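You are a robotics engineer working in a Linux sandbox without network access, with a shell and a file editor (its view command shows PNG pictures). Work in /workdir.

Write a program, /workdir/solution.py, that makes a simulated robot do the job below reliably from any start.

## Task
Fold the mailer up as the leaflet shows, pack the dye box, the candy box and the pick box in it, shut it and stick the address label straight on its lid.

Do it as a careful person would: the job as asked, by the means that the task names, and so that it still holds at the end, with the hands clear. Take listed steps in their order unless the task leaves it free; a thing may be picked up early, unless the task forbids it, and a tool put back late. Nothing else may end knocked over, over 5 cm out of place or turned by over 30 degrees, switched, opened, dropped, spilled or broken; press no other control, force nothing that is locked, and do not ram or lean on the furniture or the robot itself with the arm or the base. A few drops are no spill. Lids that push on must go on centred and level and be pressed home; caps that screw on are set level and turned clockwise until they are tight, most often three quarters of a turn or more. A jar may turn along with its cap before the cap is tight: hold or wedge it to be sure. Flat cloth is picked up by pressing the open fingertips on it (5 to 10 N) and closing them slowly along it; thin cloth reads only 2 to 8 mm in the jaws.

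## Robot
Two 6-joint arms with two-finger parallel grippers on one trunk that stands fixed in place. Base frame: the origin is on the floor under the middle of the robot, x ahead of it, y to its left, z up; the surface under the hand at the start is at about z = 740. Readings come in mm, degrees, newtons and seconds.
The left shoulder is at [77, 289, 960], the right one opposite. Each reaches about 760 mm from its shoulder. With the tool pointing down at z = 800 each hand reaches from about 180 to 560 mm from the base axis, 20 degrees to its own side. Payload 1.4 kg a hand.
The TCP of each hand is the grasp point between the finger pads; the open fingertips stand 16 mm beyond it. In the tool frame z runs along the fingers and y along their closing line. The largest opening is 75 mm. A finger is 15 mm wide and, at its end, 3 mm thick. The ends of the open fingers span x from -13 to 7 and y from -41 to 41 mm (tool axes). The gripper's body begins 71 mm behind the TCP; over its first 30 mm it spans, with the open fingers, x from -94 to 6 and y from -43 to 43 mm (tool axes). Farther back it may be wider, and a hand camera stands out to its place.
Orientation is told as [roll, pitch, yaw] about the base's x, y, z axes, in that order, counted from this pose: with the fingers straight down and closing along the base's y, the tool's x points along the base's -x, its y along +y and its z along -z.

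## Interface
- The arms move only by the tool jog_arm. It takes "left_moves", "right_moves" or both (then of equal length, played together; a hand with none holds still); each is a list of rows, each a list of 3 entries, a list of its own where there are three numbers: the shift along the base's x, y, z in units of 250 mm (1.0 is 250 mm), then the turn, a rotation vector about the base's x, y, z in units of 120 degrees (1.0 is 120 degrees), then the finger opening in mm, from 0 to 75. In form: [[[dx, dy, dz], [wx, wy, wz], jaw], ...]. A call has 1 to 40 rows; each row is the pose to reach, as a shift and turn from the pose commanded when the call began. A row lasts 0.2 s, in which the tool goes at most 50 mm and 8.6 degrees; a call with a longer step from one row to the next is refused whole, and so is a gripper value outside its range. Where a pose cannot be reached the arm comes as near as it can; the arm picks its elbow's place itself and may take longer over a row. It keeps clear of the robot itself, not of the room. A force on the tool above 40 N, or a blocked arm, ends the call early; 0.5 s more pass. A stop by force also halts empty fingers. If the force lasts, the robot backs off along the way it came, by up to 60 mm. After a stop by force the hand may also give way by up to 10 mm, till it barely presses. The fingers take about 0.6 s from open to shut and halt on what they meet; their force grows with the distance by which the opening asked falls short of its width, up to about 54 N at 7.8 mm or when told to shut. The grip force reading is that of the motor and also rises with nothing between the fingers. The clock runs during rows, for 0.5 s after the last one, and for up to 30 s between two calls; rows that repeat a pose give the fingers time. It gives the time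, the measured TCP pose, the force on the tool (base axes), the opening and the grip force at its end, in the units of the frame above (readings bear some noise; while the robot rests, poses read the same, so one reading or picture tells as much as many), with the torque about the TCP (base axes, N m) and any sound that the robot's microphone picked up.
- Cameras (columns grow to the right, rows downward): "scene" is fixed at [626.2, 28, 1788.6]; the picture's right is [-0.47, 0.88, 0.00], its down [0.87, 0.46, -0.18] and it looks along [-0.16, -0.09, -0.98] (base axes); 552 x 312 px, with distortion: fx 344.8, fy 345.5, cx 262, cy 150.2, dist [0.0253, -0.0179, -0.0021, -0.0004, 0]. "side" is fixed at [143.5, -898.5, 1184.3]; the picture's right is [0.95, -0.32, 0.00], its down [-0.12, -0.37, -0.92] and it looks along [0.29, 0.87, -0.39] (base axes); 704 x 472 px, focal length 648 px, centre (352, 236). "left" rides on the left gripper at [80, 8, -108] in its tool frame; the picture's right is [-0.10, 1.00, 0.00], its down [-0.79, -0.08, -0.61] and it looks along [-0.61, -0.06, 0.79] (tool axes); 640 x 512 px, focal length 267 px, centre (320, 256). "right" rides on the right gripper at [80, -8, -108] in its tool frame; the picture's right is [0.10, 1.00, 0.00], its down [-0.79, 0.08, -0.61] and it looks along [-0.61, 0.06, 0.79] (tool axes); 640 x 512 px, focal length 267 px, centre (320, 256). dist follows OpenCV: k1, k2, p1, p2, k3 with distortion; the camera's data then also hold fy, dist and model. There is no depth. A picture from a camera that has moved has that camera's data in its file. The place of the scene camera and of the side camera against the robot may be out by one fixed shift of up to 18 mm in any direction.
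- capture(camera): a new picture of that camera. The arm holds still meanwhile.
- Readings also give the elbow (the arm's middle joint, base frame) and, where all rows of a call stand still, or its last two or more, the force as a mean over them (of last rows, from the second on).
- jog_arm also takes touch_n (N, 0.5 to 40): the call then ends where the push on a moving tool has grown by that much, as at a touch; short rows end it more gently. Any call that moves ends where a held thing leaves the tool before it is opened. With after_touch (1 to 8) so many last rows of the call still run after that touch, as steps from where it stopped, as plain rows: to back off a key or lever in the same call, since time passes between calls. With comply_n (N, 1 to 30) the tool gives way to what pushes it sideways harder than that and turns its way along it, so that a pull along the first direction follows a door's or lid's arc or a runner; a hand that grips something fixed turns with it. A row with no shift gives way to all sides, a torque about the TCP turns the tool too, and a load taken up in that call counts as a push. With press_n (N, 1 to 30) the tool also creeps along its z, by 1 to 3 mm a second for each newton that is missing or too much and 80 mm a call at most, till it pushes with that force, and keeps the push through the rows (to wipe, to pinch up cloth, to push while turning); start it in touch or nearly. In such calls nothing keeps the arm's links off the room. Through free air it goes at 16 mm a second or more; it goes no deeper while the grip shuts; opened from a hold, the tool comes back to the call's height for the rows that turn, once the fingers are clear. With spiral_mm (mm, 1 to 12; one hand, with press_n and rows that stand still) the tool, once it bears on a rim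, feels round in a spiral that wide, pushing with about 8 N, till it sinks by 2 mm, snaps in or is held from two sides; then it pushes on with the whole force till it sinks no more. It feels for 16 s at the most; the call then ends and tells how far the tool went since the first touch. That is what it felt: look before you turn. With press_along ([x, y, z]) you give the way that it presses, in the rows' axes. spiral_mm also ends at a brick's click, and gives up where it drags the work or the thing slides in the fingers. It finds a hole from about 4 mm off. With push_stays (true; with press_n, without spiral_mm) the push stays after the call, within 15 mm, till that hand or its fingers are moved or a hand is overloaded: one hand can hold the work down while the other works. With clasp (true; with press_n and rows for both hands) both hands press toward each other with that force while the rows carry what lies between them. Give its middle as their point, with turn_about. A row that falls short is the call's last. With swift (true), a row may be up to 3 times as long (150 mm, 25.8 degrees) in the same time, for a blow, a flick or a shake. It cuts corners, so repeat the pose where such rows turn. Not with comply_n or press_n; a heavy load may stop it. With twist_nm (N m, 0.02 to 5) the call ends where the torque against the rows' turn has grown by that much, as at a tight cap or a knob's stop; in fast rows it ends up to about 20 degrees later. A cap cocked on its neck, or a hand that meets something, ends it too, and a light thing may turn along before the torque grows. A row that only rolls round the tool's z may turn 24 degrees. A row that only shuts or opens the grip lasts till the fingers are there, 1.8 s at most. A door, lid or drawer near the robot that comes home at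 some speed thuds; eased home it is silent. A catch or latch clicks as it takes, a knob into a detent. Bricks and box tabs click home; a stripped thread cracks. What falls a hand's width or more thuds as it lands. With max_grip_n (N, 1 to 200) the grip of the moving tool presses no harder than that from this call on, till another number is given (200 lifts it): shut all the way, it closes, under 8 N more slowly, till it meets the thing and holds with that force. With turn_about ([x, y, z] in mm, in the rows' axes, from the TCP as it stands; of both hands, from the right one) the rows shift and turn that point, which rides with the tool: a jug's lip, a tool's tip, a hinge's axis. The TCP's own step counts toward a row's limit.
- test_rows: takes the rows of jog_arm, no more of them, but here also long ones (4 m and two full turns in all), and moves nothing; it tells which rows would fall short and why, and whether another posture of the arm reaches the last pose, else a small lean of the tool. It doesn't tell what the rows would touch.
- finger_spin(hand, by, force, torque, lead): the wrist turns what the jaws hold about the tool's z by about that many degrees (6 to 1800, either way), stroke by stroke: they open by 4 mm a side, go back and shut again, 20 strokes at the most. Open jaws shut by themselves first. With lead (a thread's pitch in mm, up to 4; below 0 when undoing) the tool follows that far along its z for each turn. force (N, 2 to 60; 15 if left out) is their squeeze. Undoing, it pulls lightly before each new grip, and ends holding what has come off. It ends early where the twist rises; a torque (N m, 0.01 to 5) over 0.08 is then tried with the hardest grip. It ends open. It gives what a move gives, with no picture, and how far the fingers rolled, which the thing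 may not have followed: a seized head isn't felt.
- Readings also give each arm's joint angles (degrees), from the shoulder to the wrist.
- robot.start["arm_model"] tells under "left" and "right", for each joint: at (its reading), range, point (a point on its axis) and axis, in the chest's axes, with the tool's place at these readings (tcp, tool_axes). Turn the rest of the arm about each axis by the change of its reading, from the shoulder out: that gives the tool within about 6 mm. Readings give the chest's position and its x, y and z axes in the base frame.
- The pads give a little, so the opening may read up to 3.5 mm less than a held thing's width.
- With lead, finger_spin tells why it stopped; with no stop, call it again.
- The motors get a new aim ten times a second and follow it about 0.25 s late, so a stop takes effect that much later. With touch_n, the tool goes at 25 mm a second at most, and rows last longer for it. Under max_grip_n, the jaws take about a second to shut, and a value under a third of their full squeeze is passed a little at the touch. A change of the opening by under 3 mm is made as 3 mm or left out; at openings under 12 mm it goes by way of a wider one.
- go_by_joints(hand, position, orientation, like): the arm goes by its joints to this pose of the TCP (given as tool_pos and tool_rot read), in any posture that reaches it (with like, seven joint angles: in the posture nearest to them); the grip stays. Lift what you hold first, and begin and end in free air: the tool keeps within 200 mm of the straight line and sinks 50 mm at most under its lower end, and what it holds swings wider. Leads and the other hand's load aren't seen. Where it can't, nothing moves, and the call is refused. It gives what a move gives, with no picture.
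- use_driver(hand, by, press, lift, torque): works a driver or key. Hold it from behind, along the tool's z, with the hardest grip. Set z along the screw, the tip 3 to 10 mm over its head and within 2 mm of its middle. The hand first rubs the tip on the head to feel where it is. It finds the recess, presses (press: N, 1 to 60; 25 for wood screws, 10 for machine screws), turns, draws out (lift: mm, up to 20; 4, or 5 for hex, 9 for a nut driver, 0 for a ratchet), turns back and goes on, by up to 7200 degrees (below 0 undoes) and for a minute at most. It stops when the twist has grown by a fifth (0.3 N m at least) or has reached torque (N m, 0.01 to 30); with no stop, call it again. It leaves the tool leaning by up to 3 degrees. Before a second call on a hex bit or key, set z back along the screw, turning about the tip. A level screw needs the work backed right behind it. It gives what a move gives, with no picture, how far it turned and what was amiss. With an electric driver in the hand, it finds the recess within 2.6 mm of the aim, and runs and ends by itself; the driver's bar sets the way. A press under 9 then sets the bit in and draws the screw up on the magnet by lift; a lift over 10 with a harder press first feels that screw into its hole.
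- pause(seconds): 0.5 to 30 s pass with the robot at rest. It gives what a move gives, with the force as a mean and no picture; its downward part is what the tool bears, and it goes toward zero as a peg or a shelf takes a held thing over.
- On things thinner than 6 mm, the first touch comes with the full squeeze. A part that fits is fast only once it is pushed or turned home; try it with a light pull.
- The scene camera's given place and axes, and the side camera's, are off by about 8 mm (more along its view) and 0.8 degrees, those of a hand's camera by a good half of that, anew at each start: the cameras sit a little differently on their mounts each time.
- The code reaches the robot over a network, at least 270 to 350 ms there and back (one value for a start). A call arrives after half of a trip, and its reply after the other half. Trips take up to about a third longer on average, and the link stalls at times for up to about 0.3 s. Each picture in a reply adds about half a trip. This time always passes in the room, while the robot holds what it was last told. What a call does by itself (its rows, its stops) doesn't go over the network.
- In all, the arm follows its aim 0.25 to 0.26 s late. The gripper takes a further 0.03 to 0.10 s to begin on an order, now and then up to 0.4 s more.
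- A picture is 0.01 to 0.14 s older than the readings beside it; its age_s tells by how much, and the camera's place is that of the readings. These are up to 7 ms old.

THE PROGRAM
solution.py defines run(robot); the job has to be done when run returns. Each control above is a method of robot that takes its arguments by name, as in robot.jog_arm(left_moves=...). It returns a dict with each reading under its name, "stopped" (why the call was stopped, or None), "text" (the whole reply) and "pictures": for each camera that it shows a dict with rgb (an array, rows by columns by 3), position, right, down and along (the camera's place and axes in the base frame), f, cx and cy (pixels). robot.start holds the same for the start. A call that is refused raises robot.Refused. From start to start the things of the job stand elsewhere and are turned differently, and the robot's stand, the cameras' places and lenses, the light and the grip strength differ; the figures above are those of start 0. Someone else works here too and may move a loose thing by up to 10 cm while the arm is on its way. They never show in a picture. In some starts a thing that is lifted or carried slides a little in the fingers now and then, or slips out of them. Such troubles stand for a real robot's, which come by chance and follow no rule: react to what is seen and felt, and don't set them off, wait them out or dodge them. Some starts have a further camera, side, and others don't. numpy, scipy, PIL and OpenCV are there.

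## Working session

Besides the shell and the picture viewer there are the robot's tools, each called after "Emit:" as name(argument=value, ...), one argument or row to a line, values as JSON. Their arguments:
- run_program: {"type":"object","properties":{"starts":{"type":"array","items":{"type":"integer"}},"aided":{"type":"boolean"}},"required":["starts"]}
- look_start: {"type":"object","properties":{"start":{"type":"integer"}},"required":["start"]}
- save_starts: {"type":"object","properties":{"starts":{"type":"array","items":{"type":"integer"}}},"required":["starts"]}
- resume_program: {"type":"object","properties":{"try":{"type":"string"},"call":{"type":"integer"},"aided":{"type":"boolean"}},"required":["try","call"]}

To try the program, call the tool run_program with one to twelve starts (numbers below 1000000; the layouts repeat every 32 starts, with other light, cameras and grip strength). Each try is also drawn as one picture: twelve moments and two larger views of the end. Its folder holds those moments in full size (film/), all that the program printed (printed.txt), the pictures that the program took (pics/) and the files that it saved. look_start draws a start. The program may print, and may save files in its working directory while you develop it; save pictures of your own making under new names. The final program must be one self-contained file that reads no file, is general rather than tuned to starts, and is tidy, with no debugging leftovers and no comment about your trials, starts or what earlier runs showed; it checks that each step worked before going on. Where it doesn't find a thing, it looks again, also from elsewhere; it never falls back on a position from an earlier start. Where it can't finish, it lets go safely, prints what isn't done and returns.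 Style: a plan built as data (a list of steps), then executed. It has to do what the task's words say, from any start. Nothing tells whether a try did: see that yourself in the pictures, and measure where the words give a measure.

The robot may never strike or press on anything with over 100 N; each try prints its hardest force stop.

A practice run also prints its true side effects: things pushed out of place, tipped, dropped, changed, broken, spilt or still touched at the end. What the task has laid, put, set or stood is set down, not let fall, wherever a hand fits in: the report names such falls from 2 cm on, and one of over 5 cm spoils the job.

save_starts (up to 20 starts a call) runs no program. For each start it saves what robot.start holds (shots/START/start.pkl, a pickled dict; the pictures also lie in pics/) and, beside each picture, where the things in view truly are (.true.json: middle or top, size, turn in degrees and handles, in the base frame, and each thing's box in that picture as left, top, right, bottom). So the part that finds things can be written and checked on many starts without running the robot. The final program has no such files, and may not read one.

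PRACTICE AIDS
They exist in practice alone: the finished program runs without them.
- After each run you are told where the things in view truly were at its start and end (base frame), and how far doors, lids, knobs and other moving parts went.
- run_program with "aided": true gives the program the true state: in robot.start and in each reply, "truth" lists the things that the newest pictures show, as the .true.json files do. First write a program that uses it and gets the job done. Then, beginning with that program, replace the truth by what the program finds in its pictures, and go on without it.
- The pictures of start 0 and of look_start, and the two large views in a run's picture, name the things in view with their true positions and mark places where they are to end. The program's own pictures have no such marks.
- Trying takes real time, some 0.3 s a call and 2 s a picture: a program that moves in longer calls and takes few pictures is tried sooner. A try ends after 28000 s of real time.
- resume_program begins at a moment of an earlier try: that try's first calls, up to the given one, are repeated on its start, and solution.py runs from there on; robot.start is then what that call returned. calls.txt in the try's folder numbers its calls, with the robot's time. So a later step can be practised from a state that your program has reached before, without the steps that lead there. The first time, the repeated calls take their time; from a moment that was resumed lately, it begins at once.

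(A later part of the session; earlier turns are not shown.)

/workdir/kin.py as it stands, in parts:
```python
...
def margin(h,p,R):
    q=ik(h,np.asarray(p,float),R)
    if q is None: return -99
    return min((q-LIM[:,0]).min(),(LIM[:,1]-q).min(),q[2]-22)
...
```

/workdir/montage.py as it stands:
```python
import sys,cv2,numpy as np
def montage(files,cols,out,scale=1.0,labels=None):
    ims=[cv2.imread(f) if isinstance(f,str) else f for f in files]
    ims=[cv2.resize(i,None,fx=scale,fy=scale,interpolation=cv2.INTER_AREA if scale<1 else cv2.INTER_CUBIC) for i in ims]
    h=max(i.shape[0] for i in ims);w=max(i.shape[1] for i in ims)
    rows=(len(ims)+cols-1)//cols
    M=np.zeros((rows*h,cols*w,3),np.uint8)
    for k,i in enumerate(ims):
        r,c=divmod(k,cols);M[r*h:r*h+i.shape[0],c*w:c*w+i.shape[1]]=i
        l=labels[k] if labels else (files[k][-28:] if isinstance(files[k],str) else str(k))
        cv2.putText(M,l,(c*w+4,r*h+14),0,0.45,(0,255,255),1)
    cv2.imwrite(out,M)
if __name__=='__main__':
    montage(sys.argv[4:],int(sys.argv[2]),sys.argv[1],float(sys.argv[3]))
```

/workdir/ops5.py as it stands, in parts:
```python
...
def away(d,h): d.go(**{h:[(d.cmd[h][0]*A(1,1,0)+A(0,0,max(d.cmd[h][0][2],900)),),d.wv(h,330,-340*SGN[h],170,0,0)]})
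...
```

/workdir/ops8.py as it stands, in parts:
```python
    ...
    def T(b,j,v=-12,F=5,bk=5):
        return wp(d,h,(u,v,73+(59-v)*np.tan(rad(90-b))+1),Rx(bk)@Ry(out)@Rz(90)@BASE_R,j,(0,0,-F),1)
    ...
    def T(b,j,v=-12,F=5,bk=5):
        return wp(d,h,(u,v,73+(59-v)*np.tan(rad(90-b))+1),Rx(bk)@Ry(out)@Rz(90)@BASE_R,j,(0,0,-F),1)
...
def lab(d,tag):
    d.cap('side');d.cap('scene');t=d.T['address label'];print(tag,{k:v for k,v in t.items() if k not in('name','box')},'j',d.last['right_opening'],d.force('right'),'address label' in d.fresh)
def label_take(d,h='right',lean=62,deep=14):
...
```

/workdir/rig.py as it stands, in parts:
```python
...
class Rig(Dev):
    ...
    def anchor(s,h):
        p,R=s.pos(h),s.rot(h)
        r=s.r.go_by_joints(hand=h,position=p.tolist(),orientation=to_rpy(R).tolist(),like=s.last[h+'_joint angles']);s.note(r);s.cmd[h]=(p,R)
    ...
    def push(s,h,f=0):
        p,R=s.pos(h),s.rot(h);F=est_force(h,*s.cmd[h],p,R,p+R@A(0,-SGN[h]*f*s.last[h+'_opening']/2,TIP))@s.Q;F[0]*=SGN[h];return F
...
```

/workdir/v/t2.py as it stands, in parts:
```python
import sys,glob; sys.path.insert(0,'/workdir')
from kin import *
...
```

Emit:
run_program(
  starts=[28],
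  aided=true,
)

```text
start 28: the program ran to its end; ended at 117 s after 70 calls; force stops 0; side effects: none; picture: runs/101_start28/film.png
truly, at the start (base frame, mm): mailer middle [398.0, -48.0, 741.0], turned -91.0 degrees; dye box middle [297.0, 176.0, 748.0], turned -103.0 degrees; mailer inside top [402.0, -48.0, 743.0], turned -91.0 degrees; candy box middle [419.0, 259.0, 748.0], turned -114.0 degrees; pick box middle [312.0, -389.0, 748.0], turned 175.0 degrees; address label middle [557.0, -285.0, 815.0], turned -121.0 degrees; mailer left front ear middle [308.0, 79.0, 741.0], turned to -0.0 degrees (shut 90.0, open 0.0); mailer right front ear middle [303.0, -173.0, 741.0], turned to -0.0 degrees (shut 90.0, open 0.0); mailer right outer wall middle [396.0, -187.0, 741.0], turned to -0.0 degrees (shut 90.0, open 0.0); mailer right wall top middle [395.0, -225.0, 741.0], turned to 0.0 degrees (shut 90.0, open 0.0); mailer left wall top middle [401.0, 128.0, 741.0], turned to 0.0 degrees (shut 90.0, open 0.0); mailer left outer wall middle [400.0, 90.0, 741.0], turned to -0.0 degrees (shut 90.0, open 0.0); mailer right inner wall middle [395.0, -263.0, 741.0], turned to 0.0 degrees (shut 90.0, open 0.0); mailer left inner wall middle [402.0, 166.0, 741.0], turned to 0.0 degrees (shut 90.0, open 0.0); mailer right back ear middle [489.0, -176.0, 741.0], turned to 0.0 degrees (shut 90.0, open 0.0); mailer front wall middle [304.0, -47.0, 741.0], turned to 0.0 degrees (shut 90.0, open 0.0)
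truly, at the end (base frame, mm): mailer middle [398.0, -48.0, 741.0], turned -91.0 degrees; dye box middle [297.0, 176.0, 748.0], turned -103.0 degrees; mailer inside top [402.0, -48.0, 743.0], turned -91.0 degrees; candy box middle [419.0, 259.0, 748.0], turned -114.0 degrees; pick box middle [312.0, -389.0, 748.0], turned 175.0 degrees; address label middle [553.0, -287.0, 815.0], turned -119.0 degrees; mailer right inner wall middle [395.0, -263.0, 741.0], turned to 0.0 degrees (shut 90.0, open 0.0); mailer right wall top middle [395.0, -225.0, 741.0], turned to 0.0 degrees (shut 90.0, open 0.0); mailer right back ear middle [489.0, -176.0, 741.0], turned to 0.0 degrees (shut 90.0, open 0.0); label feeder middle [585.0, -304.0, 777.0], turned -119.0 degrees; mailer right outer wall middle [396.0, -187.0, 741.0], turned to -0.0 degrees (shut 90.0, open 0.0); mailer right lid wing middle [583.0, -170.0, 741.0], turned to 0.0 degrees (shut 90.0, open 0.0); mailer right front ear middle [303.0, -173.0, 741.0], turned to -0.0 degrees (shut 90.0, open 0.0); mailer left front ear middle [308.0, 79.0, 741.0], turned to -0.0 degrees (shut 90.0, open 0.0); mailer left wall top middle [401.0, 128.0, 741.0], turned to 0.0 degrees (shut 90.0, open 0.0); mailer left outer wall middle [400.0, 90.0, 741.0], turned to -0.0 degrees (shut 90.0, open 0.0)
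truly, parts that move: mailer left front ear turns from 90 (shut) to 0 (open) degrees: -0 at the start, -0 to -0 on the way, -0 at the end; mailer right front ear turns from 90 (shut) to 0 (open) degrees: -0 at the start, -0 to -0 on the way, -0 at the end; mailer right outer wall turns from 90 (shut) to 0 (open) degrees: -0 at the start, -0 to -0 on the way, -0 at the end; mailer right wall top turns from 90 (shut) to 0 (open) degrees: 0 at the start, 0 to 0 on the way, 0 at the end; mailer left wall top turns from 90 (shut) to 0 (open) degrees: 0 at the start, 0 to 0 on the way, 0 at the end; mailer left outer wall turns from 90 (shut) to 0 (open) degrees: -0 at the start, -0 to -0 on the way, -0 at the end; mailer right inner wall turns from 90 (shut) to 0 (open) degrees: 0 at the start, 0 to 0 on the way, 0 at the end; mailer left inner wall turns from 90 (shut) to 0 (open) degrees: 0 at the start, 0 to 0 on the way, 0 at the end
pinched 0 -24 [  1.4 -25.6   0.2] P [-0.9  5.1  0.7] [557.0, -285.0, 819.0] 0 [814.0, 824.0] 0.3 None
  lifted [  0.3 -26.8   2.5] P [-1.6  2.2  7.2] [556.0, -285.0, 820.0] 0 [814.0, 825.0] 0.3 None
  open [  1.4 -25.7   2.8] P [-0.4  6.6 -0.8] [556.0, -285.0, 815.0] 0 [814.0, 816.0] 24.1 None
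  out [ -1.  -59.   -3.5] P [-0.5 -1.7  3.2] [556.0, -285.0, 815.0] 0 [814.0, 816.0] 24.1 None
pinched -19 -33 [-18.5 -32.9   1.9] P [-0.1  0.9  0.2] [556.0, -285.0, 819.0] 0 [814.0, 824.0] 0.0 None
  lifted [-19.9 -34.1   4.4] P [-0.3 -1.8  5.4] [556.0, -286.0, 819.0] 0 [814.0, 825.0] 0.3 None
  open [-18.4 -32.7   5.7] P [-0.1  2.2 -2.5] [556.0, -285.0, 815.0] 0 [814.0, 816.0] 24.1 None
  out [-21.2 -66.5  -1. ] P [ 0.8 -4.7 -0.5] [556.0, -285.0, 815.0] 0 [814.0, 816.0] 24.1 None
pinched 19 -33 [ 19.7 -33.    1.4] P [ 0.1  0.4 -1.9] [556.0, -285.0, 819.0] 0 [815.0, 824.0] 0.3 None
  lifted [ 18.3 -33.8   4.3] P [-1.2 -3.1  6.9] [556.0, -286.0, 820.0] 0 [815.0, 825.0] 0.3 None
  open [ 19.1 -33.4   2.2] P [ 0.2  2.6 -0.7] [555.0, -286.0, 815.0] 0 [814.0, 816.0] 24.4 None
  out [ 18.6 -67.8  -3.7] P [-0.1 -3.4  1.7] [555.0, -286.0, 815.0] 0 [814.0, 816.0] 24.4 None
pinched 9.5 -38 [ 10.3 -38.3   2.5] P [ 0.7  1.5 -3.2] [555.0, -286.0, 819.0] 0 [814.0, 824.0] 0.0 None
  lifted [  9.6 -38.8   5.7] P [-0.8 -2.9  5.6] [555.0, -286.0, 819.0] 0 [814.0, 825.0] 0.0 None
  open [  9.7 -37.8   4.9] P [ 0.4  2.2 -3.1] [555.0, -286.0, 815.0] 0 [814.0, 816.0] 24.1 None
  out [  6.8 -72.4  -1. ] P [ 0.9 -1.8 -0.3] [555.0, -286.0, 815.0] 0 [814.0, 816.0] 24.1 None
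pinched 9.5 -26 [  9.4 -26.9   0.2] P [-0.   3.   0.1] [555.0, -286.0, 819.0] 0 [814.0, 824.0] 0.3 None
  lifted [  8.7 -28.2   2.7] P [-0.8 -0.1  7.1] [554.0, -287.0, 820.0] 0 [814.0, 825.0] 0.3 None
  open [ 10.2 -27.2   2.6] P [ 0.1  5.2 -1.6] [554.0, -286.0, 815.0] 0 [814.0, 816.0] 24.1 None
  out [  8.8 -61.   -2.6] P [-0.5 -1.3  2.6] [554.0, -286.0, 815.0] 0 [814.0, 816.0] 24.1 None
pinched 38 -33 [ 39.1 -33.4   1.5] P [-0.2  2.  -0.7] [554.0, -286.0, 819.0] 0 [815.0, 824.0] 0.3 None
  lifted [ 37.  -34.    4.1] P [-1.3 -3.4  7.1] [554.0, -287.0, 820.0] 0 [815.0, 825.0] 0.3 None
  open [ 38.1 -33.1   3. ] P [ 0.2  2.6 -1. ] [553.0, -287.0, 815.0] 0 [814.0, 816.0] 24.1 None
  out [ 37.5 -67.7  -2.3] P [-0.4 -2.7  2. ] [553.0, -287.0, 815.0] 0 [814.0, 816.0] 24.1 None
```

```bash
cd /workdir; cat > solution.py <<'E'
import sys; sys.path.insert(0,'/workdir')
from ops8 import *
def run(robot):
    d=Rig(robot);d.cap('scene');h='right';d.anchor(h);d.anchor('left')
    t=d.T['address label'];d.c,d.Q=A(*t['centre']),Rz(t['yaw']);lean=75
    go=lambda W,**k:d.go(**{h:W},**k)
    def rep(tag):
        d.cap('right');t=d.T['address label'];print(tag,d.tip(h)-A(0,0,75),'P',d.push(h),t['centre'],t['tilt'],t['foot_top_z'],d.last['right_opening'],d.last['stopped']);return t
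    first=True
    for u,v,sg in((0,-33,1),(34,-33,1)):
        W=lambda s,z,j,l=lean,r=0:wp(d,h,A(u,v+s,75+z),Ry(-r*sg)@Rx(l)@Rz(90)@BASE_R,j)
        if first: go([W(-50,120,24,40),W(-50,70,24)]);first=False
        go(W(-35,2,24),hold=1);go(W(0,2,24),v=50,hold=3)
        go(W(0,4,0),v=30,hold=6,max_grip_n=200);rep('pinched %s %s'%(u,v))
        for r in(4,8,12,20):
            go(W(0,4+(u-16 if u else 16)*np.sin(rad(r)),0,r=r),v=10,w=10,hold=4);t=rep('  rolled %d'%r)
        go(W(0,18,0,r=20),v=10,hold=6);t=rep('  lifted')
        if t['tilt']>1 or t['foot_top_z'][0]>815: break
        go(W(0,2,0),v=20,hold=2);go(W(0,0,24),hold=4);rep('  open');go(W(-35,0,24),v=30,hold=2)
    go(W(-20,50,0),v=20,hold=6);t=rep('  away');d.cap('side')
E
```

```text
(no output)
```

Emit:
run_program(
  starts=[28],
  aided=true,
)

```text
start 28: the program ran to its end; ended at 32 s after 21 calls; force stops 0; side effects: pk label is still touched; picture: runs/102_start28/film.png
truly, at the start (base frame, mm): mailer middle [398.0, -48.0, 741.0], turned -91.0 degrees; dye box middle [297.0, 176.0, 748.0], turned -103.0 degrees; mailer inside top [402.0, -48.0, 743.0], turned -91.0 degrees; candy box middle [419.0, 259.0, 748.0], turned -114.0 degrees; pick box middle [312.0, -389.0, 748.0], turned 175.0 degrees; address label middle [557.0, -285.0, 815.0], turned -121.0 degrees; mailer left front ear middle [308.0, 79.0, 741.0], turned to -0.0 degrees (shut 90.0, open 0.0); mailer right front ear middle [303.0, -173.0, 741.0], turned to -0.0 degrees (shut 90.0, open 0.0); mailer right outer wall middle [396.0, -187.0, 741.0], turned to -0.0 degrees (shut 90.0, open 0.0); mailer right wall top middle [395.0, -225.0, 741.0], turned to 0.0 degrees (shut 90.0, open 0.0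); mailer left wall top middle [401.0, 128.0, 741.0], turned to 0.0 degrees (shut 90.0, open 0.0); mailer left outer wall middle [400.0, 90.0, 741.0], turned to -0.0 degrees (shut 90.0, open 0.0); mailer right inner wall middle [395.0, -263.0, 741.0], turned to 0.0 degrees (shut 90.0, open 0.0); mailer left inner wall middle [402.0, 166.0, 741.0], turned to 0.0 degrees (shut 90.0, open 0.0); mailer right back ear middle [489.0, -176.0, 741.0], turned to 0.0 degrees (shut 90.0, open 0.0); mailer front wall middle [304.0, -47.0, 741.0], turned to 0.0 degrees (shut 90.0, open 0.0)
truly, at the end (base frame, mm): mailer middle [398.0, -48.0, 741.0], turned -91.0 degrees; dye box middle [297.0, 176.0, 748.0], turned -103.0 degrees; mailer inside top [402.0, -48.0, 743.0], turned -91.0 degrees; candy box middle [419.0, 259.0, 748.0], turned -114.0 degrees; pick box middle [312.0, -389.0, 748.0], turned 175.0 degrees; address label middle [536.0, -276.0, 829.0], turned -118.0 degrees; label feeder middle [563.0, -290.0, 783.0], turned -118.0 degrees; mailer right back ear middle [489.0, -176.0, 741.0], turned to 0.0 degrees (shut 90.0, open 0.0); mailer right inner wall middle [395.0, -263.0, 741.0], turned to 0.0 degrees (shut 90.0, open 0.0); mailer right wall top middle [395.0, -225.0, 741.0], turned to 0.0 degrees (shut 90.0, open 0.0); mailer right lid wing middle [583.0, -170.0, 741.0], turned to 0.0 degrees (shut 90.0, open 0.0); mailer right outer wall middle [396.0, -187.0, 741.0], turned to -0.0 degrees (shut 90.0, open 0.0); mailer left front ear middle [308.0, 79.0, 741.0], turned to -0.0 degrees (shut 90.0, open 0.0); mailer back wall middle [492.0, -50.0, 741.0], turned to -0.0 degrees (shut 90.0, open 0.0); mailer right front ear middle [303.0, -173.0, 741.0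], turned to -0.0 degrees (shut 90.0, open 0.0); mailer left wall top middle [401.0, 128.0, 741.0], turned to 0.0 degrees (shut 90.0, open 0.0)
truly, parts that move: mailer left front ear turns from 90 (shut) to 0 (open) degrees: -0 at the start, -0 to -0 on the way, -0 at the end; mailer right front ear turns from 90 (shut) to 0 (open) degrees: -0 at the start, -0 to -0 on the way, -0 at the end; mailer right outer wall turns from 90 (shut) to 0 (open) degrees: -0 at the start, -0 to -0 on the way, -0 at the end; mailer right wall top turns from 90 (shut) to 0 (open) degrees: 0 at the start, 0 to 0 on the way, 0 at the end; mailer left wall top turns from 90 (shut) to 0 (open) degrees: 0 at the start, 0 to 0 on the way, 0 at the end; mailer left outer wall turns from 90 (shut) to 0 (open) degrees: -0 at the start, -0 to -0 on the way, -0 at the end; mailer right inner wall turns from 90 (shut) to 0 (open) degrees: 0 at the start, 0 to 0 on the way, 0 at the end; mailer left inner wall turns from 90 (shut) to 0 (open) degrees: 0 at the start, 0 to 0 on the way, 0 at the end
pinched 0 -33 [  0.6 -34.5   2.8] P [-0.3  3.8 -0.1] [557.0, -285.0, 819.0] 0 [815.0, 824.0] 0.3 None
  rolled 4 [  0.4 -34.5   2.9] P [0.3 3.3 0.8] [557.0, -285.0, 819.0] 0 [814.0, 824.0] 0.3 None
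  rolled 8 [ -0.1 -34.8   2.5] P [0.6 4.  1.7] [557.0, -284.0, 819.0] 0 [814.0, 824.0] 0.3 None
  rolled 12 [ -1.4 -35.2   3.5] P [1.9 4.7 0.3] [558.0, -283.0, 820.0] 1 [815.0, 825.0] 0.6 None
  rolled 20 [ -5.4 -34.6   6.6] P [ 3.7  4.8 -0.6] [560.0, -279.0, 823.0] 5 [816.0, 829.0] 1.2 None
  lifted [ -5.9 -34.    9.3] P [2.8 1.3 2.3] [561.0, -278.0, 824.0] 6 [816.0, 831.0] 1.2 None
  away [  2.  -58.   19.8] P [-5.6 -1.4 21.3] [536.0, -276.0, 829.0] 6 [819.0, 838.0] 0.3 None
```

```bash
cd /workdir; sed -i 's/((0,-33,1),(34,-33,1))/((34,-33,1),)/; s/go(W(-20,50,0),v=20,hold=6)/go(W(0,30,0,r=20),v=20,hold=6)/' solution.py
```

```text
(no output)
```

Emit:
run_program(
  starts=[28],
  aided=true,
)

```text
start 28: the program ran to its end; ended at 30 s after 21 calls; force stops 0; side effects: pk label is still touched; picture: runs/103_start28/film.png
truly, at the start (base frame, mm): mailer middle [398.0, -48.0, 741.0], turned -91.0 degrees; dye box middle [297.0, 176.0, 748.0], turned -103.0 degrees; mailer inside top [402.0, -48.0, 743.0], turned -91.0 degrees; candy box middle [419.0, 259.0, 748.0], turned -114.0 degrees; pick box middle [312.0, -389.0, 748.0], turned 175.0 degrees; address label middle [557.0, -285.0, 815.0], turned -121.0 degrees; mailer left front ear middle [308.0, 79.0, 741.0], turned to -0.0 degrees (shut 90.0, open 0.0); mailer right front ear middle [303.0, -173.0, 741.0], turned to -0.0 degrees (shut 90.0, open 0.0); mailer right outer wall middle [396.0, -187.0, 741.0], turned to -0.0 degrees (shut 90.0, open 0.0); mailer right wall top middle [395.0, -225.0, 741.0], turned to 0.0 degrees (shut 90.0, open 0.0); mailer left wall top middle [401.0, 128.0, 741.0], turned to 0.0 degrees (shut 90.0, open 0.0); mailer left outer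 wall middle [400.0, 90.0, 741.0], turned to -0.0 degrees (shut 90.0, open 0.0); mailer right inner wall middle [395.0, -263.0, 741.0], turned to 0.0 degrees (shut 90.0, open 0.0); mailer left inner wall middle [402.0, 166.0, 741.0], turned to 0.0 degrees (shut 90.0, open 0.0); mailer right back ear middle [489.0, -176.0, 741.0], turned to 0.0 degrees (shut 90.0, open 0.0); mailer front wall middle [304.0, -47.0, 741.0], turned to 0.0 degrees (shut 90.0, open 0.0)
truly, at the end (base frame, mm): mailer middle [398.0, -48.0, 741.0], turned -91.0 degrees; dye box middle [297.0, 176.0, 748.0], turned -103.0 degrees; mailer inside top [402.0, -48.0, 743.0], turned -91.0 degrees; candy box middle [419.0, 259.0, 748.0], turned -114.0 degrees; pick box middle [312.0, -389.0, 748.0], turned 175.0 degrees; address label middle [560.0, -288.0, 836.0], turned -121.0 degrees; label feeder middle [587.0, -303.0, 777.0], turned -121.0 degrees; mailer right back ear middle [489.0, -176.0, 741.0], turned to 0.0 degrees (shut 90.0, open 0.0); mailer right inner wall middle [395.0, -263.0, 741.0], turned to 0.0 degrees (shut 90.0, open 0.0); mailer right wall top middle [395.0, -225.0, 741.0], turned to 0.0 degrees (shut 90.0, open 0.0); mailer right lid wing middle [583.0, -170.0, 741.0], turned to 0.0 degrees (shut 90.0, open 0.0); mailer right outer wall middle [396.0, -187.0, 741.0], turned to -0.0 degrees (shut 90.0, open 0.0); mailer left front ear middle [308.0, 79.0, 741.0], turned to -0.0 degrees (shut 90.0, open 0.0); mailer left wall top middle [401.0, 128.0, 741.0], turned to 0.0 degrees (shut 90.0, open 0.0); mailer left outer wall middle [400.0, 90.0, 741.0], turned to -0.0 degrees (shut 90.0, open 0.0); mailer left inner wall middle [402.0, 166.0, 741.0], turned to 0.0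 degrees (shut 90.0, open 0.0)
truly, parts that move: mailer left front ear turns from 90 (shut) to 0 (open) degrees: -0 at the start, -0 to -0 on the way, -0 at the end; mailer right front ear turns from 90 (shut) to 0 (open) degrees: -0 at the start, -0 to -0 on the way, -0 at the end; mailer right outer wall turns from 90 (shut) to 0 (open) degrees: -0 at the start, -0 to -0 on the way, -0 at the end; mailer right wall top turns from 90 (shut) to 0 (open) degrees: 0 at the start, 0 to 0 on the way, 0 at the end; mailer left wall top turns from 90 (shut) to 0 (open) degrees: 0 at the start, 0 to 0 on the way, 0 at the end; mailer left outer wall turns from 90 (shut) to 0 (open) degrees: -0 at the start, -0 to -0 on the way, -0 at the end; mailer right inner wall turns from 90 (shut) to 0 (open) degrees: 0 at the start, 0 to 0 on the way, 0 at the end; mailer left inner wall turns from 90 (shut) to 0 (open) degrees: 0 at the start, 0 to 0 on the way, 0 at the end
pinched 34 -33 [ 34.5 -34.5   2.6] P [0.  3.8 0.1] [557.0, -285.0, 819.0] 0 [814.0, 824.0] 0.3 None
  rolled 4 [ 34.2 -34.4   3.7] P [ 0.7  3.1 -0.2] [558.0, -285.0, 821.0] 2 [815.0, 827.0] 0.3 None
  rolled 8 [ 32.6 -33.3   6.8] P [ 1.   1.6 -0.1] [559.0, -284.0, 823.0] 4 [815.0, 830.0] 0.3 None
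  rolled 12 [ 31.9 -32.5   8.3] P [ 1.1 -0.3 -1.1] [561.0, -286.0, 824.0] 8 [815.0, 833.0] 0.3 None
  rolled 20 [ 30.9 -31.7  13.5] P [ 1.3 -0.8 -1.8] [562.0, -287.0, 828.0] 15 [815.0, 841.0] 0.3 None
  lifted [ 32.1 -32.5  16.6] P [ 0.2 -0.8  0.6] [560.0, -288.0, 829.0] 16 [815.0, 843.0] 0.3 None
  away [ 32.  -31.9  28.5] P [ 0.1 -2.6  0.1] [560.0, -288.0, 836.0] 16 [816.0, 855.0] 0.3 None
```

```bash
cd /workdir; python - <<'E'
import glob,cv2
from montage import montage
R=sorted(glob.glob('runs/103_start28/pics/*_right.png'))
montage([cv2.imread(f)[60:300,220:440] for f in R[1:]],4,'v/m.png',1.5,list('abcdefghijkl'))
E
```

```text
(no output)
```

View /workdir/v/m.png

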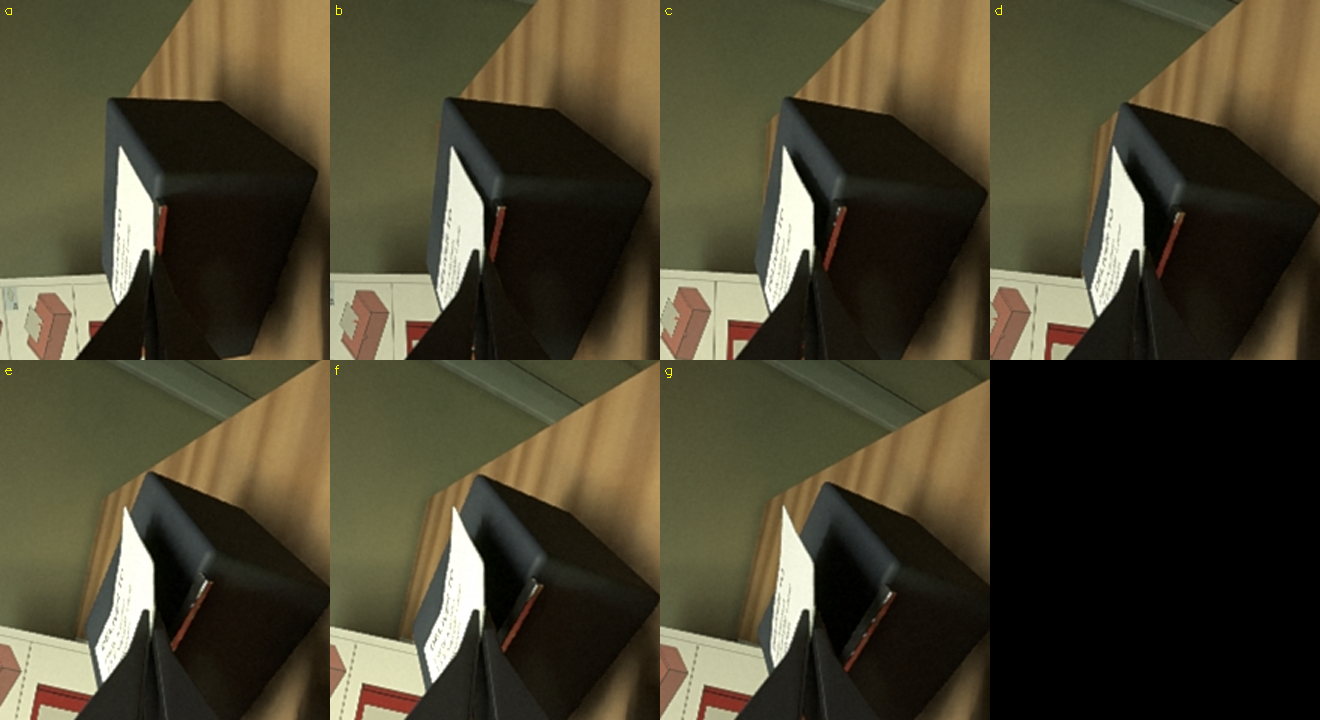

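```bash
cd /workdir; cat > t.py <<'E'
from ops8 import *
import pickle,json
def M(c,yaw,tip,R):
    Q=Rz(yaw);p=A(*c,740)+Q@(A(*tip)-R@A(0,0,16));return margin('right',p,Q@R),p-166*(Q@R)[:,2]
print('put')
for xc in (385,420):
  for D in (0,20,35,50):
    print(xc,D,[('%d'%M((xc,0),-90,(34,-33,85),Rx(l-90)@Rz(D)@Rx(90)@Rz(90)@BASE_R)[0],M((xc,0),-90,(34,-33,85),Rx(l-90)@Rz(D)@Rx(90)@Rz(90)@BASE_R)[1].astype(int).tolist()) for l in (50,65,80)])
print('take')
for s in range(32):
    T={}
    import glob
    for f in glob.glob('shots/%d/pics/*.true.json'%s):
        for t in json.load(open(f)): T[t['name']]=t
    if 'address label' not in T: print(s,'-');continue
    t=T['address label'];print(s,t['centre'][:2],t['yaw'],[[int(M(t['centre'][:2],t['yaw'],(34,-33,75),Ry(-r)@Rx(-10)@Rz(D)@Rx(90)@Rz(90)@BASE_R)[0]) for r in (0,20)] for D in (0,20,35)])
E
python t.py
```

```text
put
385 0 [('44', [212, -34, 941]), ('30', [187, -34, 901]), ('20', [172, -34, 856])]
385 20 [('30', [220, -96, 934]), ('24', [196, -96, 897]), ('-9', [183, -96, 854])]
385 35 [('19', [237, -138, 920]), ('5', [216, -138, 888]), ('-25', [205, -138, 850])]
385 50 [('14', [262, -173, 900]), ('-10', [245, -173, 874]), ('-36', [236, -173, 845])]
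420 0 [('47', [247, -34, 941]), ('34', [222, -34, 901]), ('18', [207, -34, 856])]
420 20 [('34', [255, -96, 934]), ('26', [231, -96, 897]), ('-7', [218, -96, 854])]
420 35 [('25', [272, -138, 920]), ('9', [251, -138, 888]), ('-20', [240, -138, 850])]
420 50 [('20', [297, -173, 900]), ('-3', [280, -173, 874]), ('-28', [271, -173, 845])]
takeTraceback (most recent call last):
  File "/workdir/t.py", line 14, in <module>
    for t in json.load(open(f)): T[t['name']]=t
                                   ~^^^^^^^^
TypeError: string indices must be integers, not 'str'
```

```bash
cd /workdir; head -c 300 shots/28/pics/000_scene.true.json; echo; cat > truths.py <<'E'
import json,glob
def truth(s):
    T={}
    for f in sorted(glob.glob('/workdir/shots/%d/pics/*.true.json'%s)):
        j=json.load(open(f))
        for t in (j if isinstance(j,list) else j['things']): T[t['name']]=t
    return T
E
sed -i "/^    T={}/,/for t in json.load/d" t.py; sed -i "s/^for s in range(32):/from truths import truth\nfor s in range(32):\n    T=truth(s)/" t.py; python t.py | tail -33
```

```text
{"time_s": 0.0, "things": [{"name": "mailer", "centre": [398.0, -48.0, 741.0], "size": [206.0, 118.0, 3.0], "yaw": -91.0, "tilt": 0, "foot_top_z": [740.0, 743.0], "box": [206, 136, 264, 173]}, {"name": "dye box", "centre": [297.0, 176.0, 748.0], "size": [85.0, 52.0, 16.0], "yaw": -103.0, "tilt": 0, 
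take
0 [571.0, -367.0] -100.0 [[-6, -9], [-7, 1], [0, 0]]
1 [439.0, -350.0] -115.0 [[-34, -34], [-54, -42], [-54, -33]]
2 [457.0, -404.0] -84.0 [[-26, -33], [4, -17], [-52, -55]]
3 [547.0, -272.0] -117.0 [[5, 5], [-12, 0], [-20, 0]]
4 [516.0, -380.0] -90.0 [[-19, -23], [-8, -2], [10, -18]]
5 [598.0, -422.0] -88.0 [[3, 0], [13, -3], [10, -20]]
6 [575.0, -322.0] -87.0 [[-6, -10], [-1, 1], [10, -8]]
7 [569.0, -409.0] -86.0 [[-2, -7], [10, -5], [5, -24]]
8 [535.0, -357.0] -112.0 [[-10, -11], [-19, -9], [-19, 0]]
9 [625.0, -429.0] -97.0 [[6, 3], [11, 2], [20, -6]]
10 [598.0, -321.0] -117.0 [[9, 8], [-3, 7], [-7, 11]]
11 [571.0, -407.0] -78.0 [[2, -2], [11, -13], [-21, -42]]
12 [518.0, -306.0] -90.0 [[-21, -25], [-18, -10], [-6, -6]]
13 [583.0, -328.0] -71.0 [[1, -3], [13, -11], [-12, -37]]
14 [537.0, -398.0] -88.0 [[-11, -16], [1, -4], [6, -23]]
15 [698.0, -420.0] -94.0 [[20, 7], [24, 2], [21, -6]]
16 [681.0, -429.0] -86.0 [[20, 4], [20, -2], [12, -17]]
17 [631.0, -251.0] -73.0 [[6, 3], [15, -1], [14, -14]]
18 [573.0, -320.0] -86.0 [[-7, -11], [-1, 1], [10, -9]]
19 [420.0, -352.0] -98.0 [[-58, -59], [-51, -44], [-25, -13]]
20 [651.0, -428.0] -86.0 [[14, 4], [19, -3], [11, -19]]
21 [652.0, -317.0] -74.0 [[12, 4], [18, -5], [8, -22]]
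22 [698.0, -410.0] -89.0 [[21, 6], [22, 0], [18, -10]]
23 [632.0, -425.0] -118.0 [[12, 10], [5, 12], [4, 9]]
24 [485.0, -357.0] -103.0 [[-29, -32], [-32, -23], [-22, 0]]
25 [562.0, -318.0] -86.0 [[-9, -13], [-3, 1], [9, -10]]
26 [616.0, -345.0] -111.0 [[7, 5], [0, 8], [-1, 9]]
27 [449.0, -407.0] -101.0 [[-40, -43], [-30, -22], [-7, -15]]
28 [557.0, -285.0] -121.0 [[10, 10], [-8, 4], [-17, 3]]
29 [457.0, -257.0] -96.0 [[-34, -36], [-46, -36], [-41, -19]]
30 [575.0, -278.0] -76.0 [[-5, -9], [4, -2], [12, -17]]
31 [481.0, -283.0] -83.0 [[-33, -37], [-25, -16], [-4, -14]]
```

```bash
cd /workdir; cat > ops9.py <<'E'
from ops8 import *
def lrep(d,tag,h='right'):
    d.cap('side');t=d.T['address label'];print(tag,d.tip(h).round(),'P',d.push(h).round(),t['centre'],t['yaw'],t['tilt'],t['foot_top_z'],d.last[h+'_opening'],d.T.get('mailer lid',{}).get('centre'))
def label_take(d,h='right',lean=55,u=34,r=15):
    t=d.T['address label'];d.c,d.Q=A(*t['centre']),Rz(t['yaw']);go=lambda W,**k:d.go(**{h:W},**k)
    def W(j,back=0,up=0,roll=0):
        p=A(15.8,0,75)+Ry(-roll)@(A(u-15.8,-15.8,0)+Rx(lean)@A(0,0,r))
        return wp(d,h,p+A(0,-back,up),Ry(-roll)@Rx(lean)@Rz(90)@BASE_R,j)
    go([W(44,40,70),W(44,35,0)],hold=1);go(W(44),v=50,hold=2);lrep(d,'around')
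    go(W(0),hold=6,max_grip_n=200);lrep(d,'pinched')
    go([W(0,roll=10),W(0,0,4,20)],v=10,w=10,hold=2);lrep(d,'rolled')
    go([W(0,0,25,20),W(0,20,70,0)],v=30,hold=2);lrep(d,'free')
def label_put(d,c,yaw,h='right',lean=65,u=34,r=15):
    d.c,d.Q=A(*c),Rz(yaw);go=lambda W,**k:d.go(**{h:W},**k)
    def W(j,up=0,back=0,N=0): return wp(d,h,A(u,-15.8-back,73.5+up)+Rx(lean)@A(0,0,r),Rx(lean)@Rz(90)@BASE_R,j,(0,0,-N))
    go([W(0,90),W(0,45)],hold=3);lrep(d,'over');d.cap('scene')
    go(W(0,20),v=20,hold=2);lrep(d,'20');go(W(0,8),v=20,hold=2);lrep(d,'8');go(W(0,0,0,5),v=20,hold=4);lrep(d,'0')
    go(W(10,2),hold=4);lrep(d,'open');go(W(10,8,25),v=20,hold=2);lrep(d,'back');go(W(10,60,40));lrep(d,'away')
def label_press(d,h='right'):
    go=lambda W,**k:d.go(**{h:W},**k);W=lambda u,v,z,N=0:wp(d,h,(u,v,73+z),Rx(10)@BASE_R,0,(0,0,-N))
    go(W(0,0,50))
    for u,v in((0,0),(0,32),(-32,32),(-32,0),(-32,-32),(0,-32),(32,-32),(32,0),(32,32)):
        go([W(u,v,14),W(u,v,4),W(u,v,0,9),W(u,v,0,9)],v=40,hold=3);lrep(d,'press');go(W(u,v,14))
    go(W(32,0,100));lrep(d,'done');d.cap('scene')
E
cat > solution.py <<'E'
import sys; sys.path.insert(0,'/workdir')
from ops9 import *
def run(robot):
    d=Rig(robot);d.cap('scene');h='right';d.anchor(h);d.anchor('left')
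    label_take(d);label_put(d,(385,-15,0),-96);label_press(d)
E
```

```text
(no output)
```

Emit:
resume_program(
  try="093_start28",
  call=540,
  aided=true,
)

```text
start 28: the program ran to its end; ended at 1073 s after 58 calls; force stops 0; side effects: pk label is still touched; picture: runs/104_start28/film.png
truly, at the start (base frame, mm): mailer middle [398.0, -48.0, 741.0], turned -91.0 degrees; dye box middle [297.0, 176.0, 748.0], turned -103.0 degrees; mailer inside top [402.0, -48.0, 743.0], turned -91.0 degrees; candy box middle [419.0, 259.0, 748.0], turned -114.0 degrees; pick box middle [312.0, -389.0, 748.0], turned 175.0 degrees; address label middle [557.0, -285.0, 815.0], turned -121.0 degrees; mailer left front ear middle [308.0, 79.0, 741.0], turned to -0.0 degrees (shut 90.0, open 0.0); mailer right front ear middle [303.0, -173.0, 741.0], turned to -0.0 degrees (shut 90.0, open 0.0); mailer right outer wall middle [396.0, -187.0, 741.0], turned to -0.0 degrees (shut 90.0, open 0.0); mailer right wall top middle [395.0, -225.0, 741.0], turned to 0.0 degrees (shut 90.0, open 0.0); mailer left wall top middle [401.0, 128.0, 741.0], turned to 0.0 degrees (shut 90.0, open 0.0); mailer left outer wall middle [400.0, 90.0, 741.0], turned to -0.0 degrees (shut 90.0, open 0.0); mailer right inner wall middle [395.0, -263.0, 741.0], turned to 0.0 degrees (shut 90.0, open 0.0); mailer left inner wall middle [402.0, 166.0, 741.0], turned to 0.0 degrees (shut 90.0, open 0.0); mailer right back ear middle [489.0, -176.0, 741.0], turned to 0.0 degrees (shut 90.0, open 0.0); mailer front wall middle [304.0, -47.0, 741.0], turned to 0.0 degrees (shut 90.0, open 0.0)
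truly, at the end (base frame, mm): dye box middle [262.0, 268.0, 748.0], turned -113.0 degrees; mailer inside top [679.0, -78.0, 804.0], turned -120.0 degrees; candy box middle [512.0, 267.0, 748.0], turned -1.0 degrees; pick box middle [312.0, -389.0, 748.0], turned 175.0 degrees; address label middle [415.0, -54.0, 870.0], turned 174.0 degrees; fresh egg middle [318.0, 356.0, 772.0], turned -90.0 degrees; fresh egg middle [390.0, 357.0, 772.0], turned -90.0 degrees; fresh egg middle [318.0, 418.0, 772.0], turned -90.0 degrees; fresh egg middle [390.0, 419.0, 772.0], turned -90.0 degrees; pulp tray middle [354.0, 419.0, 749.0], turned -90.0 degrees; fresh egg middle [318.0, 480.0, 772.0], turned -90.0 degrees; fresh egg middle [390.0, 481.0, 772.0], turned -90.0 degrees; mailer right wall top middle [569.0, -131.0, 801.0], turned to 82.9 degrees (shut 90.0, open 0.0); mailer right lid wing middle [583.0, -130.0, 796.0], turned to 88.9 degrees (shut 90.0, open 0.0); mailer lid middle [607.0, -37.0, 803.0], turned to 74.9 degrees (shut 90.0, open 0.0); rack handle middle [307.0, 555.0, 762.0], turned -90.0 degrees
truly, parts that move: mailer left front ear turns from 90 (shut) to 0 (open) degrees: -0 at the start, -0 to -0 on the way, -0 at the end; mailer right front ear turns from 90 (shut) to 0 (open) degrees: -0 at the start, -0 to 89.5 on the way, 89.5 at the end; mailer right outer wall turns from 90 (shut) to 0 (open) degrees: -0 at the start, -0 to 89.6 on the way, 89.6 at the end; mailer right wall top turns from 90 (shut) to 0 (open) degrees: 0 at the start, 0 to 83 on the way, 82.9 at the end; mailer left wall top turns from 90 (shut) to 0 (open) degrees: 0 at the start, 0 to 84.8 on the way, 84.8 at the end; mailer left outer wall turns from 90 (shut) to 0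 (open) degrees: -0 at the start, -0 to -0 on the way, -0 at the end; mailer right inner wall turns from 90 (shut) to 0 (open) degrees: 0 at the start, 0 to 96.5 on the way, 96.5 at the end; mailer left inner wall turns from 90 (shut) to 0 (open) degrees: 0 at the start, 0 to 94.6 on the way, 94.6 at the end
around [ 37. -31.  83.] P [-1.  7. -3.] [557.0, -285.0, 815.0] -121.0 0 [814.0, 816.0] 43.8 [386.0, -15.0, 809.0]
pinched [ 36. -28.  86.] P [-1.  4. -3.] [565.0, -288.0, 824.0] -120.0 0 [815.0, 833.0] 0.0 [386.0, -15.0, 809.0]
rolled [ 30. -30.  92.] P [ 1.  3. -0.] [567.0, -287.0, 829.0] -120.0 0 [815.0, 843.0] 0.0 [386.0, -15.0, 809.0]
free [ 36. -48. 153.] P [-2.  1.  0.] [534.0, -272.0, 863.0] -114.0 50 [823.0, 902.0] 0.0 [386.0, -15.0, 809.0]
over [ 33. -31. 123.] P [-0.  3.  1.] [388.0, -17.0, 839.0] -92.0 32 [812.0, 865.0] 0.0 [386.0, -15.0, 809.0]
20 [ 34. -30.  99.] P [1. 0. 1.] [394.0, -18.0, 826.0] -94.0 13 [813.0, 840.0] 0.0 [386.0, -15.0, 809.0]
8 [ 34. -30.  87.] P [-0.  2.  0.] [394.0, -18.0, 820.0] -94.0 3 [812.0, 828.0] 0.0 [386.0, -15.0, 810.0]
0 [ 33. -30.  81.] P [ 1.  2. -6.] [395.0, -19.0, 816.0] -95.0 2 [809.0, 824.0] 0.0 [387.0, -15.0, 809.0]
open [ 32. -31.  80.] P [-1.  4.  0.] [394.0, -19.0, 813.0] -95.0 2 [809.0, 817.0] 9.9 [387.0, -14.0, 809.0]
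back [ 32. -54.  84.] P [ 1. -5.  3.] [374.0, -22.0, 815.0] -100.0 2 [809.0, 821.0] 9.9 [367.0, -17.0, 809.0]
away [ 28. -68. 134.] P [  7. -14.   4.] [349.0, -24.0, 846.0] -113.0 18 [817.0, 874.0] 10.1 [337.0, -17.0, 835.0]
press [ 5. -2. 69.] P [-1.  0. -4.] [414.0, -38.0, 778.0] 180.0 34 [740.0, 817.0] 0.0 [607.0, -37.0, 803.0]
press [ 4. 29. 67.] P [-1.  1. -2.] [449.0, -17.0, 777.0] 171.0 164 [740.0, 815.0] 0.0 [607.0, -37.0, 803.0]
press [-27.  30.  69.] P [-1.  0. -4.] [450.0, -9.0, 778.0] 179.0 48 [740.0, 816.0] 0.0 [607.0, -37.0, 803.0]
press [-27.  -3.  67.] P [-1.  1. -3.] [422.0, 13.0, 784.0] -165.0 121 [740.0, 828.0] 0.0 [607.0, -37.0, 803.0]
press [-29. -35.  69.] P [-0.  1. -4.] [390.0, 19.0, 778.0] 171.0 132 [740.0, 815.0] 0.0 [607.0, -37.0, 803.0]
press [  2. -35.  70.] P [-0.  0. -4.] [386.0, -11.0, 778.0] 170.0 130 [740.0, 816.0] 0.0 [607.0, -37.0, 803.0]
press [ 36. -35.  69.] P [-0.  0. -2.] [383.0, -51.0, 778.0] 155.0 108 [740.0, 816.0] 0.0 [607.0, -37.0, 803.0]
press [36. -3. 69.] P [-0. -0. -3.] [411.0, -69.0, 778.0] 178.0 26 [740.0, 817.0] 0.0 [607.0, -37.0, 803.0]
press [36. 28. 68.] P [-1.  0. -3.] [444.0, -50.0, 778.0] 170.0 156 [740.0, 816.0] 0.0 [607.0, -37.0, 803.0]
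done [ 30.   4. 170.] P [ 2. -3.  5.] [415.0, -55.0, 870.0] 174.0 88 [819.0, 922.0] 0.0 [607.0, -37.0, 803.0]
```

```bash
cd /workdir; cat >> ops9.py <<'E'
def label_put(d,c,yaw,h='right',lean=68,u=34,r=15):
    d.c,d.Q=A(*c),Rz(yaw);go=lambda W,**k:d.go(**{h:W},**k)
    def W(j,up=0,back=0,N=0): return wp(d,h,A(u,-15.8-7-back,72+up)+Rx(lean)@A(0,0,r),Rx(lean)@Rz(90)@BASE_R,j,(0,0,-N))
    L=lambda z,N=0:wp(d,'left',(34,12,72+z),Ry(25)@BASE_R,0,(0,0,-N))
    go([W(0,90),W(0,55)],hold=3);d.go(left=L(120));lrep(d,'over');d.cap('scene');d.cap('left')
    go(W(0,8),v=20,hold=2);lrep(d,'8');go(W(0,1,0,2),v=20,hold=4);lrep(d,'0')
    d.go(left=L(15),hold=1);d.go(left=L(0,10),v=30,hold=3);lrep(d,'held','left');d.cap('left')
    go(W(10,3),hold=4);lrep(d,'open')
    for b in(5,10,15,25): go(W(10,3+b*.4,b),v=20,hold=2);lrep(d,'back')
    go(W(10,60,40));lrep(d,'away');d.go(left=[L(20),L(100)]);away(d,'left')
def label_press(d,h='right'):
    go=lambda W,**k:d.go(**{h:W},**k);W=lambda u,v,z,N=0:wp(d,h,(u,v,73+z),Rx(10)@BASE_R,0,(0,0,-N))
    go(W(0,0,50))
    for u,v in((0,0),(0,32),(-32,32),(-32,0),(-32,-32),(0,-32),(32,-32),(32,0),(32,32)):
        go([W(u,v,14),W(u,v,4),W(u,v,0,9),W(u,v,0,9)],v=40,hold=3);go(W(u,v,14))
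    go(W(32,0,100));lrep(d,'done');d.cap('right');away(d,h);d.cap('scene')
E
```

```text
(no output)
```

Emit:
resume_program(
  try="093_start28",
  call=540,
  aided=true,
)

```text
start 28: the program ran to its end; ended at 1088 s after 63 calls; force stops 0; side effects: none; picture: runs/105_start28/film.png
truly, at the start (base frame, mm): mailer middle [398.0, -48.0, 741.0], turned -91.0 degrees; dye box middle [297.0, 176.0, 748.0], turned -103.0 degrees; mailer inside top [402.0, -48.0, 743.0], turned -91.0 degrees; candy box middle [419.0, 259.0, 748.0], turned -114.0 degrees; pick box middle [312.0, -389.0, 748.0], turned 175.0 degrees; address label middle [557.0, -285.0, 815.0], turned -121.0 degrees; mailer left front ear middle [308.0, 79.0, 741.0], turned to -0.0 degrees (shut 90.0, open 0.0); mailer right front ear middle [303.0, -173.0, 741.0], turned to -0.0 degrees (shut 90.0, open 0.0); mailer right outer wall middle [396.0, -187.0, 741.0], turned to -0.0 degrees (shut 90.0, open 0.0); mailer right wall top middle [395.0, -225.0, 741.0], turned to 0.0 degrees (shut 90.0, open 0.0); mailer left wall top middle [401.0, 128.0, 741.0], turned to 0.0 degrees (shut 90.0, open 0.0); mailer left outer wall middle [400.0, 90.0, 741.0], turned to -0.0 degrees (shut 90.0, open 0.0); mailer right inner wall middle [395.0, -263.0, 741.0], turned to 0.0 degrees (shut 90.0, open 0.0); mailer left inner wall middle [402.0, 166.0, 741.0], turned to 0.0 degrees (shut 90.0, open 0.0); mailer right back ear middle [489.0, -176.0, 741.0], turned to 0.0 degrees (shut 90.0, open 0.0); mailer front wall middle [304.0, -47.0, 741.0], turned to 0.0 degrees (shut 90.0, open 0.0)
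truly, at the end (base frame, mm): mailer middle [387.0, -15.0, 741.0], turned -96.0 degrees; dye box middle [262.0, 268.0, 748.0], turned -113.0 degrees; candy box middle [512.0, 267.0, 748.0], turned -1.0 degrees; pick box middle [312.0, -389.0, 748.0], turned 175.0 degrees; address label middle [388.0, -19.0, 811.0], turned -95.0 degrees; fresh egg middle [318.0, 356.0, 772.0], turned -90.0 degrees; fresh egg middle [390.0, 357.0, 772.0], turned -90.0 degrees; fresh egg middle [318.0, 418.0, 772.0], turned -90.0 degrees; fresh egg middle [390.0, 419.0, 772.0], turned -90.0 degrees; pulp tray middle [354.0, 419.0, 749.0], turned -90.0 degrees; fresh egg middle [318.0, 480.0, 772.0], turned -90.0 degrees; fresh egg middle [390.0, 481.0, 772.0], turned -90.0 degrees; mailer right wall top middle [375.0, -115.0, 812.0], turned to 82.9 degrees (shut 90.0, open 0.0); mailer right outer wall middle [375.0, -118.0, 777.0], turned to 89.6 degrees (shut 90.0, open 0.0); rack handle middle [307.0, 555.0, 762.0], turned -90.0 degrees; mailer right front ear middle [343.0, -111.0, 775.0], turned to 89.5 degrees (shut 90.0, open 0.0)
truly, parts that move: mailer left front ear turns from 90 (shut) to 0 (open) degrees: -0 at the start, -0 to 89.5 on the way, 89.5 at the end; mailer right front ear turns from 90 (shut) to 0 (open) degrees: -0 at the start, -0 to 89.5 on the way, 89.5 at the end; mailer right outer wall turns from 90 (shut) to 0 (open) degrees: -0 at the start, -0 to 89.6 on the way, 89.6 at the end; mailer right wall top turns from 90 (shut) to 0 (open) degrees: 0 at the start, 0 to 83 on the way, 82.9 at the end; mailer left wall top turns from 90 (shut) to 0 (open) degrees: 0 at the start, 0 to 84.8 on the way, 84.8 at the end; mailer left outer wall turns from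 90 (shut) to 0 (open) degrees: -0 at the start, -0 to 89.6 on the way, 89.6 at the end; mailer right inner wall turns from 90 (shut) to 0 (open) degrees: 0 at the start, 0 to 96.4 on the way, 96.4 at the end; mailer left inner wall turns from 90 (shut) to 0 (open) degrees: 0 at the start, 0 to 94.6 on the way, 94.6 at the end
around [ 37. -31.  83.] P [-1.  7. -3.] [557.0, -285.0, 815.0] -121.0 0 [814.0, 816.0] 43.8 [386.0, -15.0, 809.0]
pinched [ 36. -28.  86.] P [-1.  4. -3.] [565.0, -288.0, 824.0] -120.0 0 [815.0, 833.0] 0.0 [386.0, -15.0, 809.0]
rolled [ 30. -29.  93.] P [0. 3. 0.] [567.0, -287.0, 829.0] -120.0 0 [815.0, 843.0] 0.0 [386.0, -15.0, 809.0]
free [ 35. -48. 153.] P [-1. -1.  1.] [534.0, -271.0, 863.0] -114.0 50 [824.0, 902.0] 0.0 [386.0, -15.0, 809.0]
over [ 32. -38. 131.] P [1. 1. 0.] [378.0, -16.0, 845.0] -89.0 38 [812.0, 877.0] 0.0 [386.0, -15.0, 809.0]
8 [ 34. -38.  84.] P [1. 1. 0.] [388.0, -18.0, 819.0] -94.0 2 [812.0, 826.0] 0.0 [386.0, -15.0, 810.0]
0 [ 34. -36.  80.] P [ 1.  0. -3.] [389.0, -18.0, 815.0] -95.0 2 [809.0, 822.0] 0.0 [387.0, -15.0, 809.0]
held [40. 10. 69.] P [-2.  1. -9.] [389.0, -18.0, 815.0] -95.0 2 [809.0, 822.0] 0.0 [387.0, -15.0, 809.0]
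open [ 33. -36.  80.] P [ 1. -2.  0.] [388.0, -19.0, 812.0] -95.0 2 [809.0, 816.0] 9.9 [387.0, -15.0, 809.0]
back [ 33. -41.  81.] P [ 3. -6.  0.] [388.0, -19.0, 812.0] -95.0 2 [809.0, 816.0] 9.9 [387.0, -15.0, 809.0]
back [ 33. -46.  82.] P [ 2. -7.  1.] [388.0, -19.0, 812.0] -95.0 2 [809.0, 815.0] 9.9 [387.0, -15.0, 809.0]
back [ 32. -52.  84.] P [ 2. -4.  1.] [388.0, -19.0, 811.0] -95.0 2 [809.0, 814.0] 9.9 [387.0, -15.0, 809.0]
back [ 34. -61.  87.] P [ 3. -8.  2.] [388.0, -19.0, 811.0] -95.0 2 [809.0, 814.0] 9.9 [387.0, -16.0, 809.0]
away [ 31. -77. 134.] P [ 5. -8.  1.] [388.0, -19.0, 811.0] -95.0 2 [809.0, 814.0] 9.9 [387.0, -16.0, 809.0]
done [ 30.   3. 170.] P [ 3. -3.  6.] [388.0, -19.0, 811.0] -95.0 2 [809.0, 813.0] 0.0 [387.0, -16.0, 809.0]
```

```bash
cd /workdir; python - <<'E'
import glob,cv2
from montage import montage
L=sorted(glob.glob('runs/105_start28/pics/*_left.png'));R=sorted(glob.glob('runs/105_start28/pics/*_right.png'));S=sorted(glob.glob('runs/105_start28/pics/*_side.png'))
print(L,R)
montage([cv2.imread(L[-2]),cv2.imread(R[-1]),cv2.resize(cv2.imread(S[-1])[190:382,240:480],(640,512))],3,'v/m.png',.8,list('abc'))
E
```

```text
['runs/105_start28/pics/628_left.png', 'runs/105_start28/pics/636_left.png'] ['runs/105_start28/pics/673_right.png']
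```

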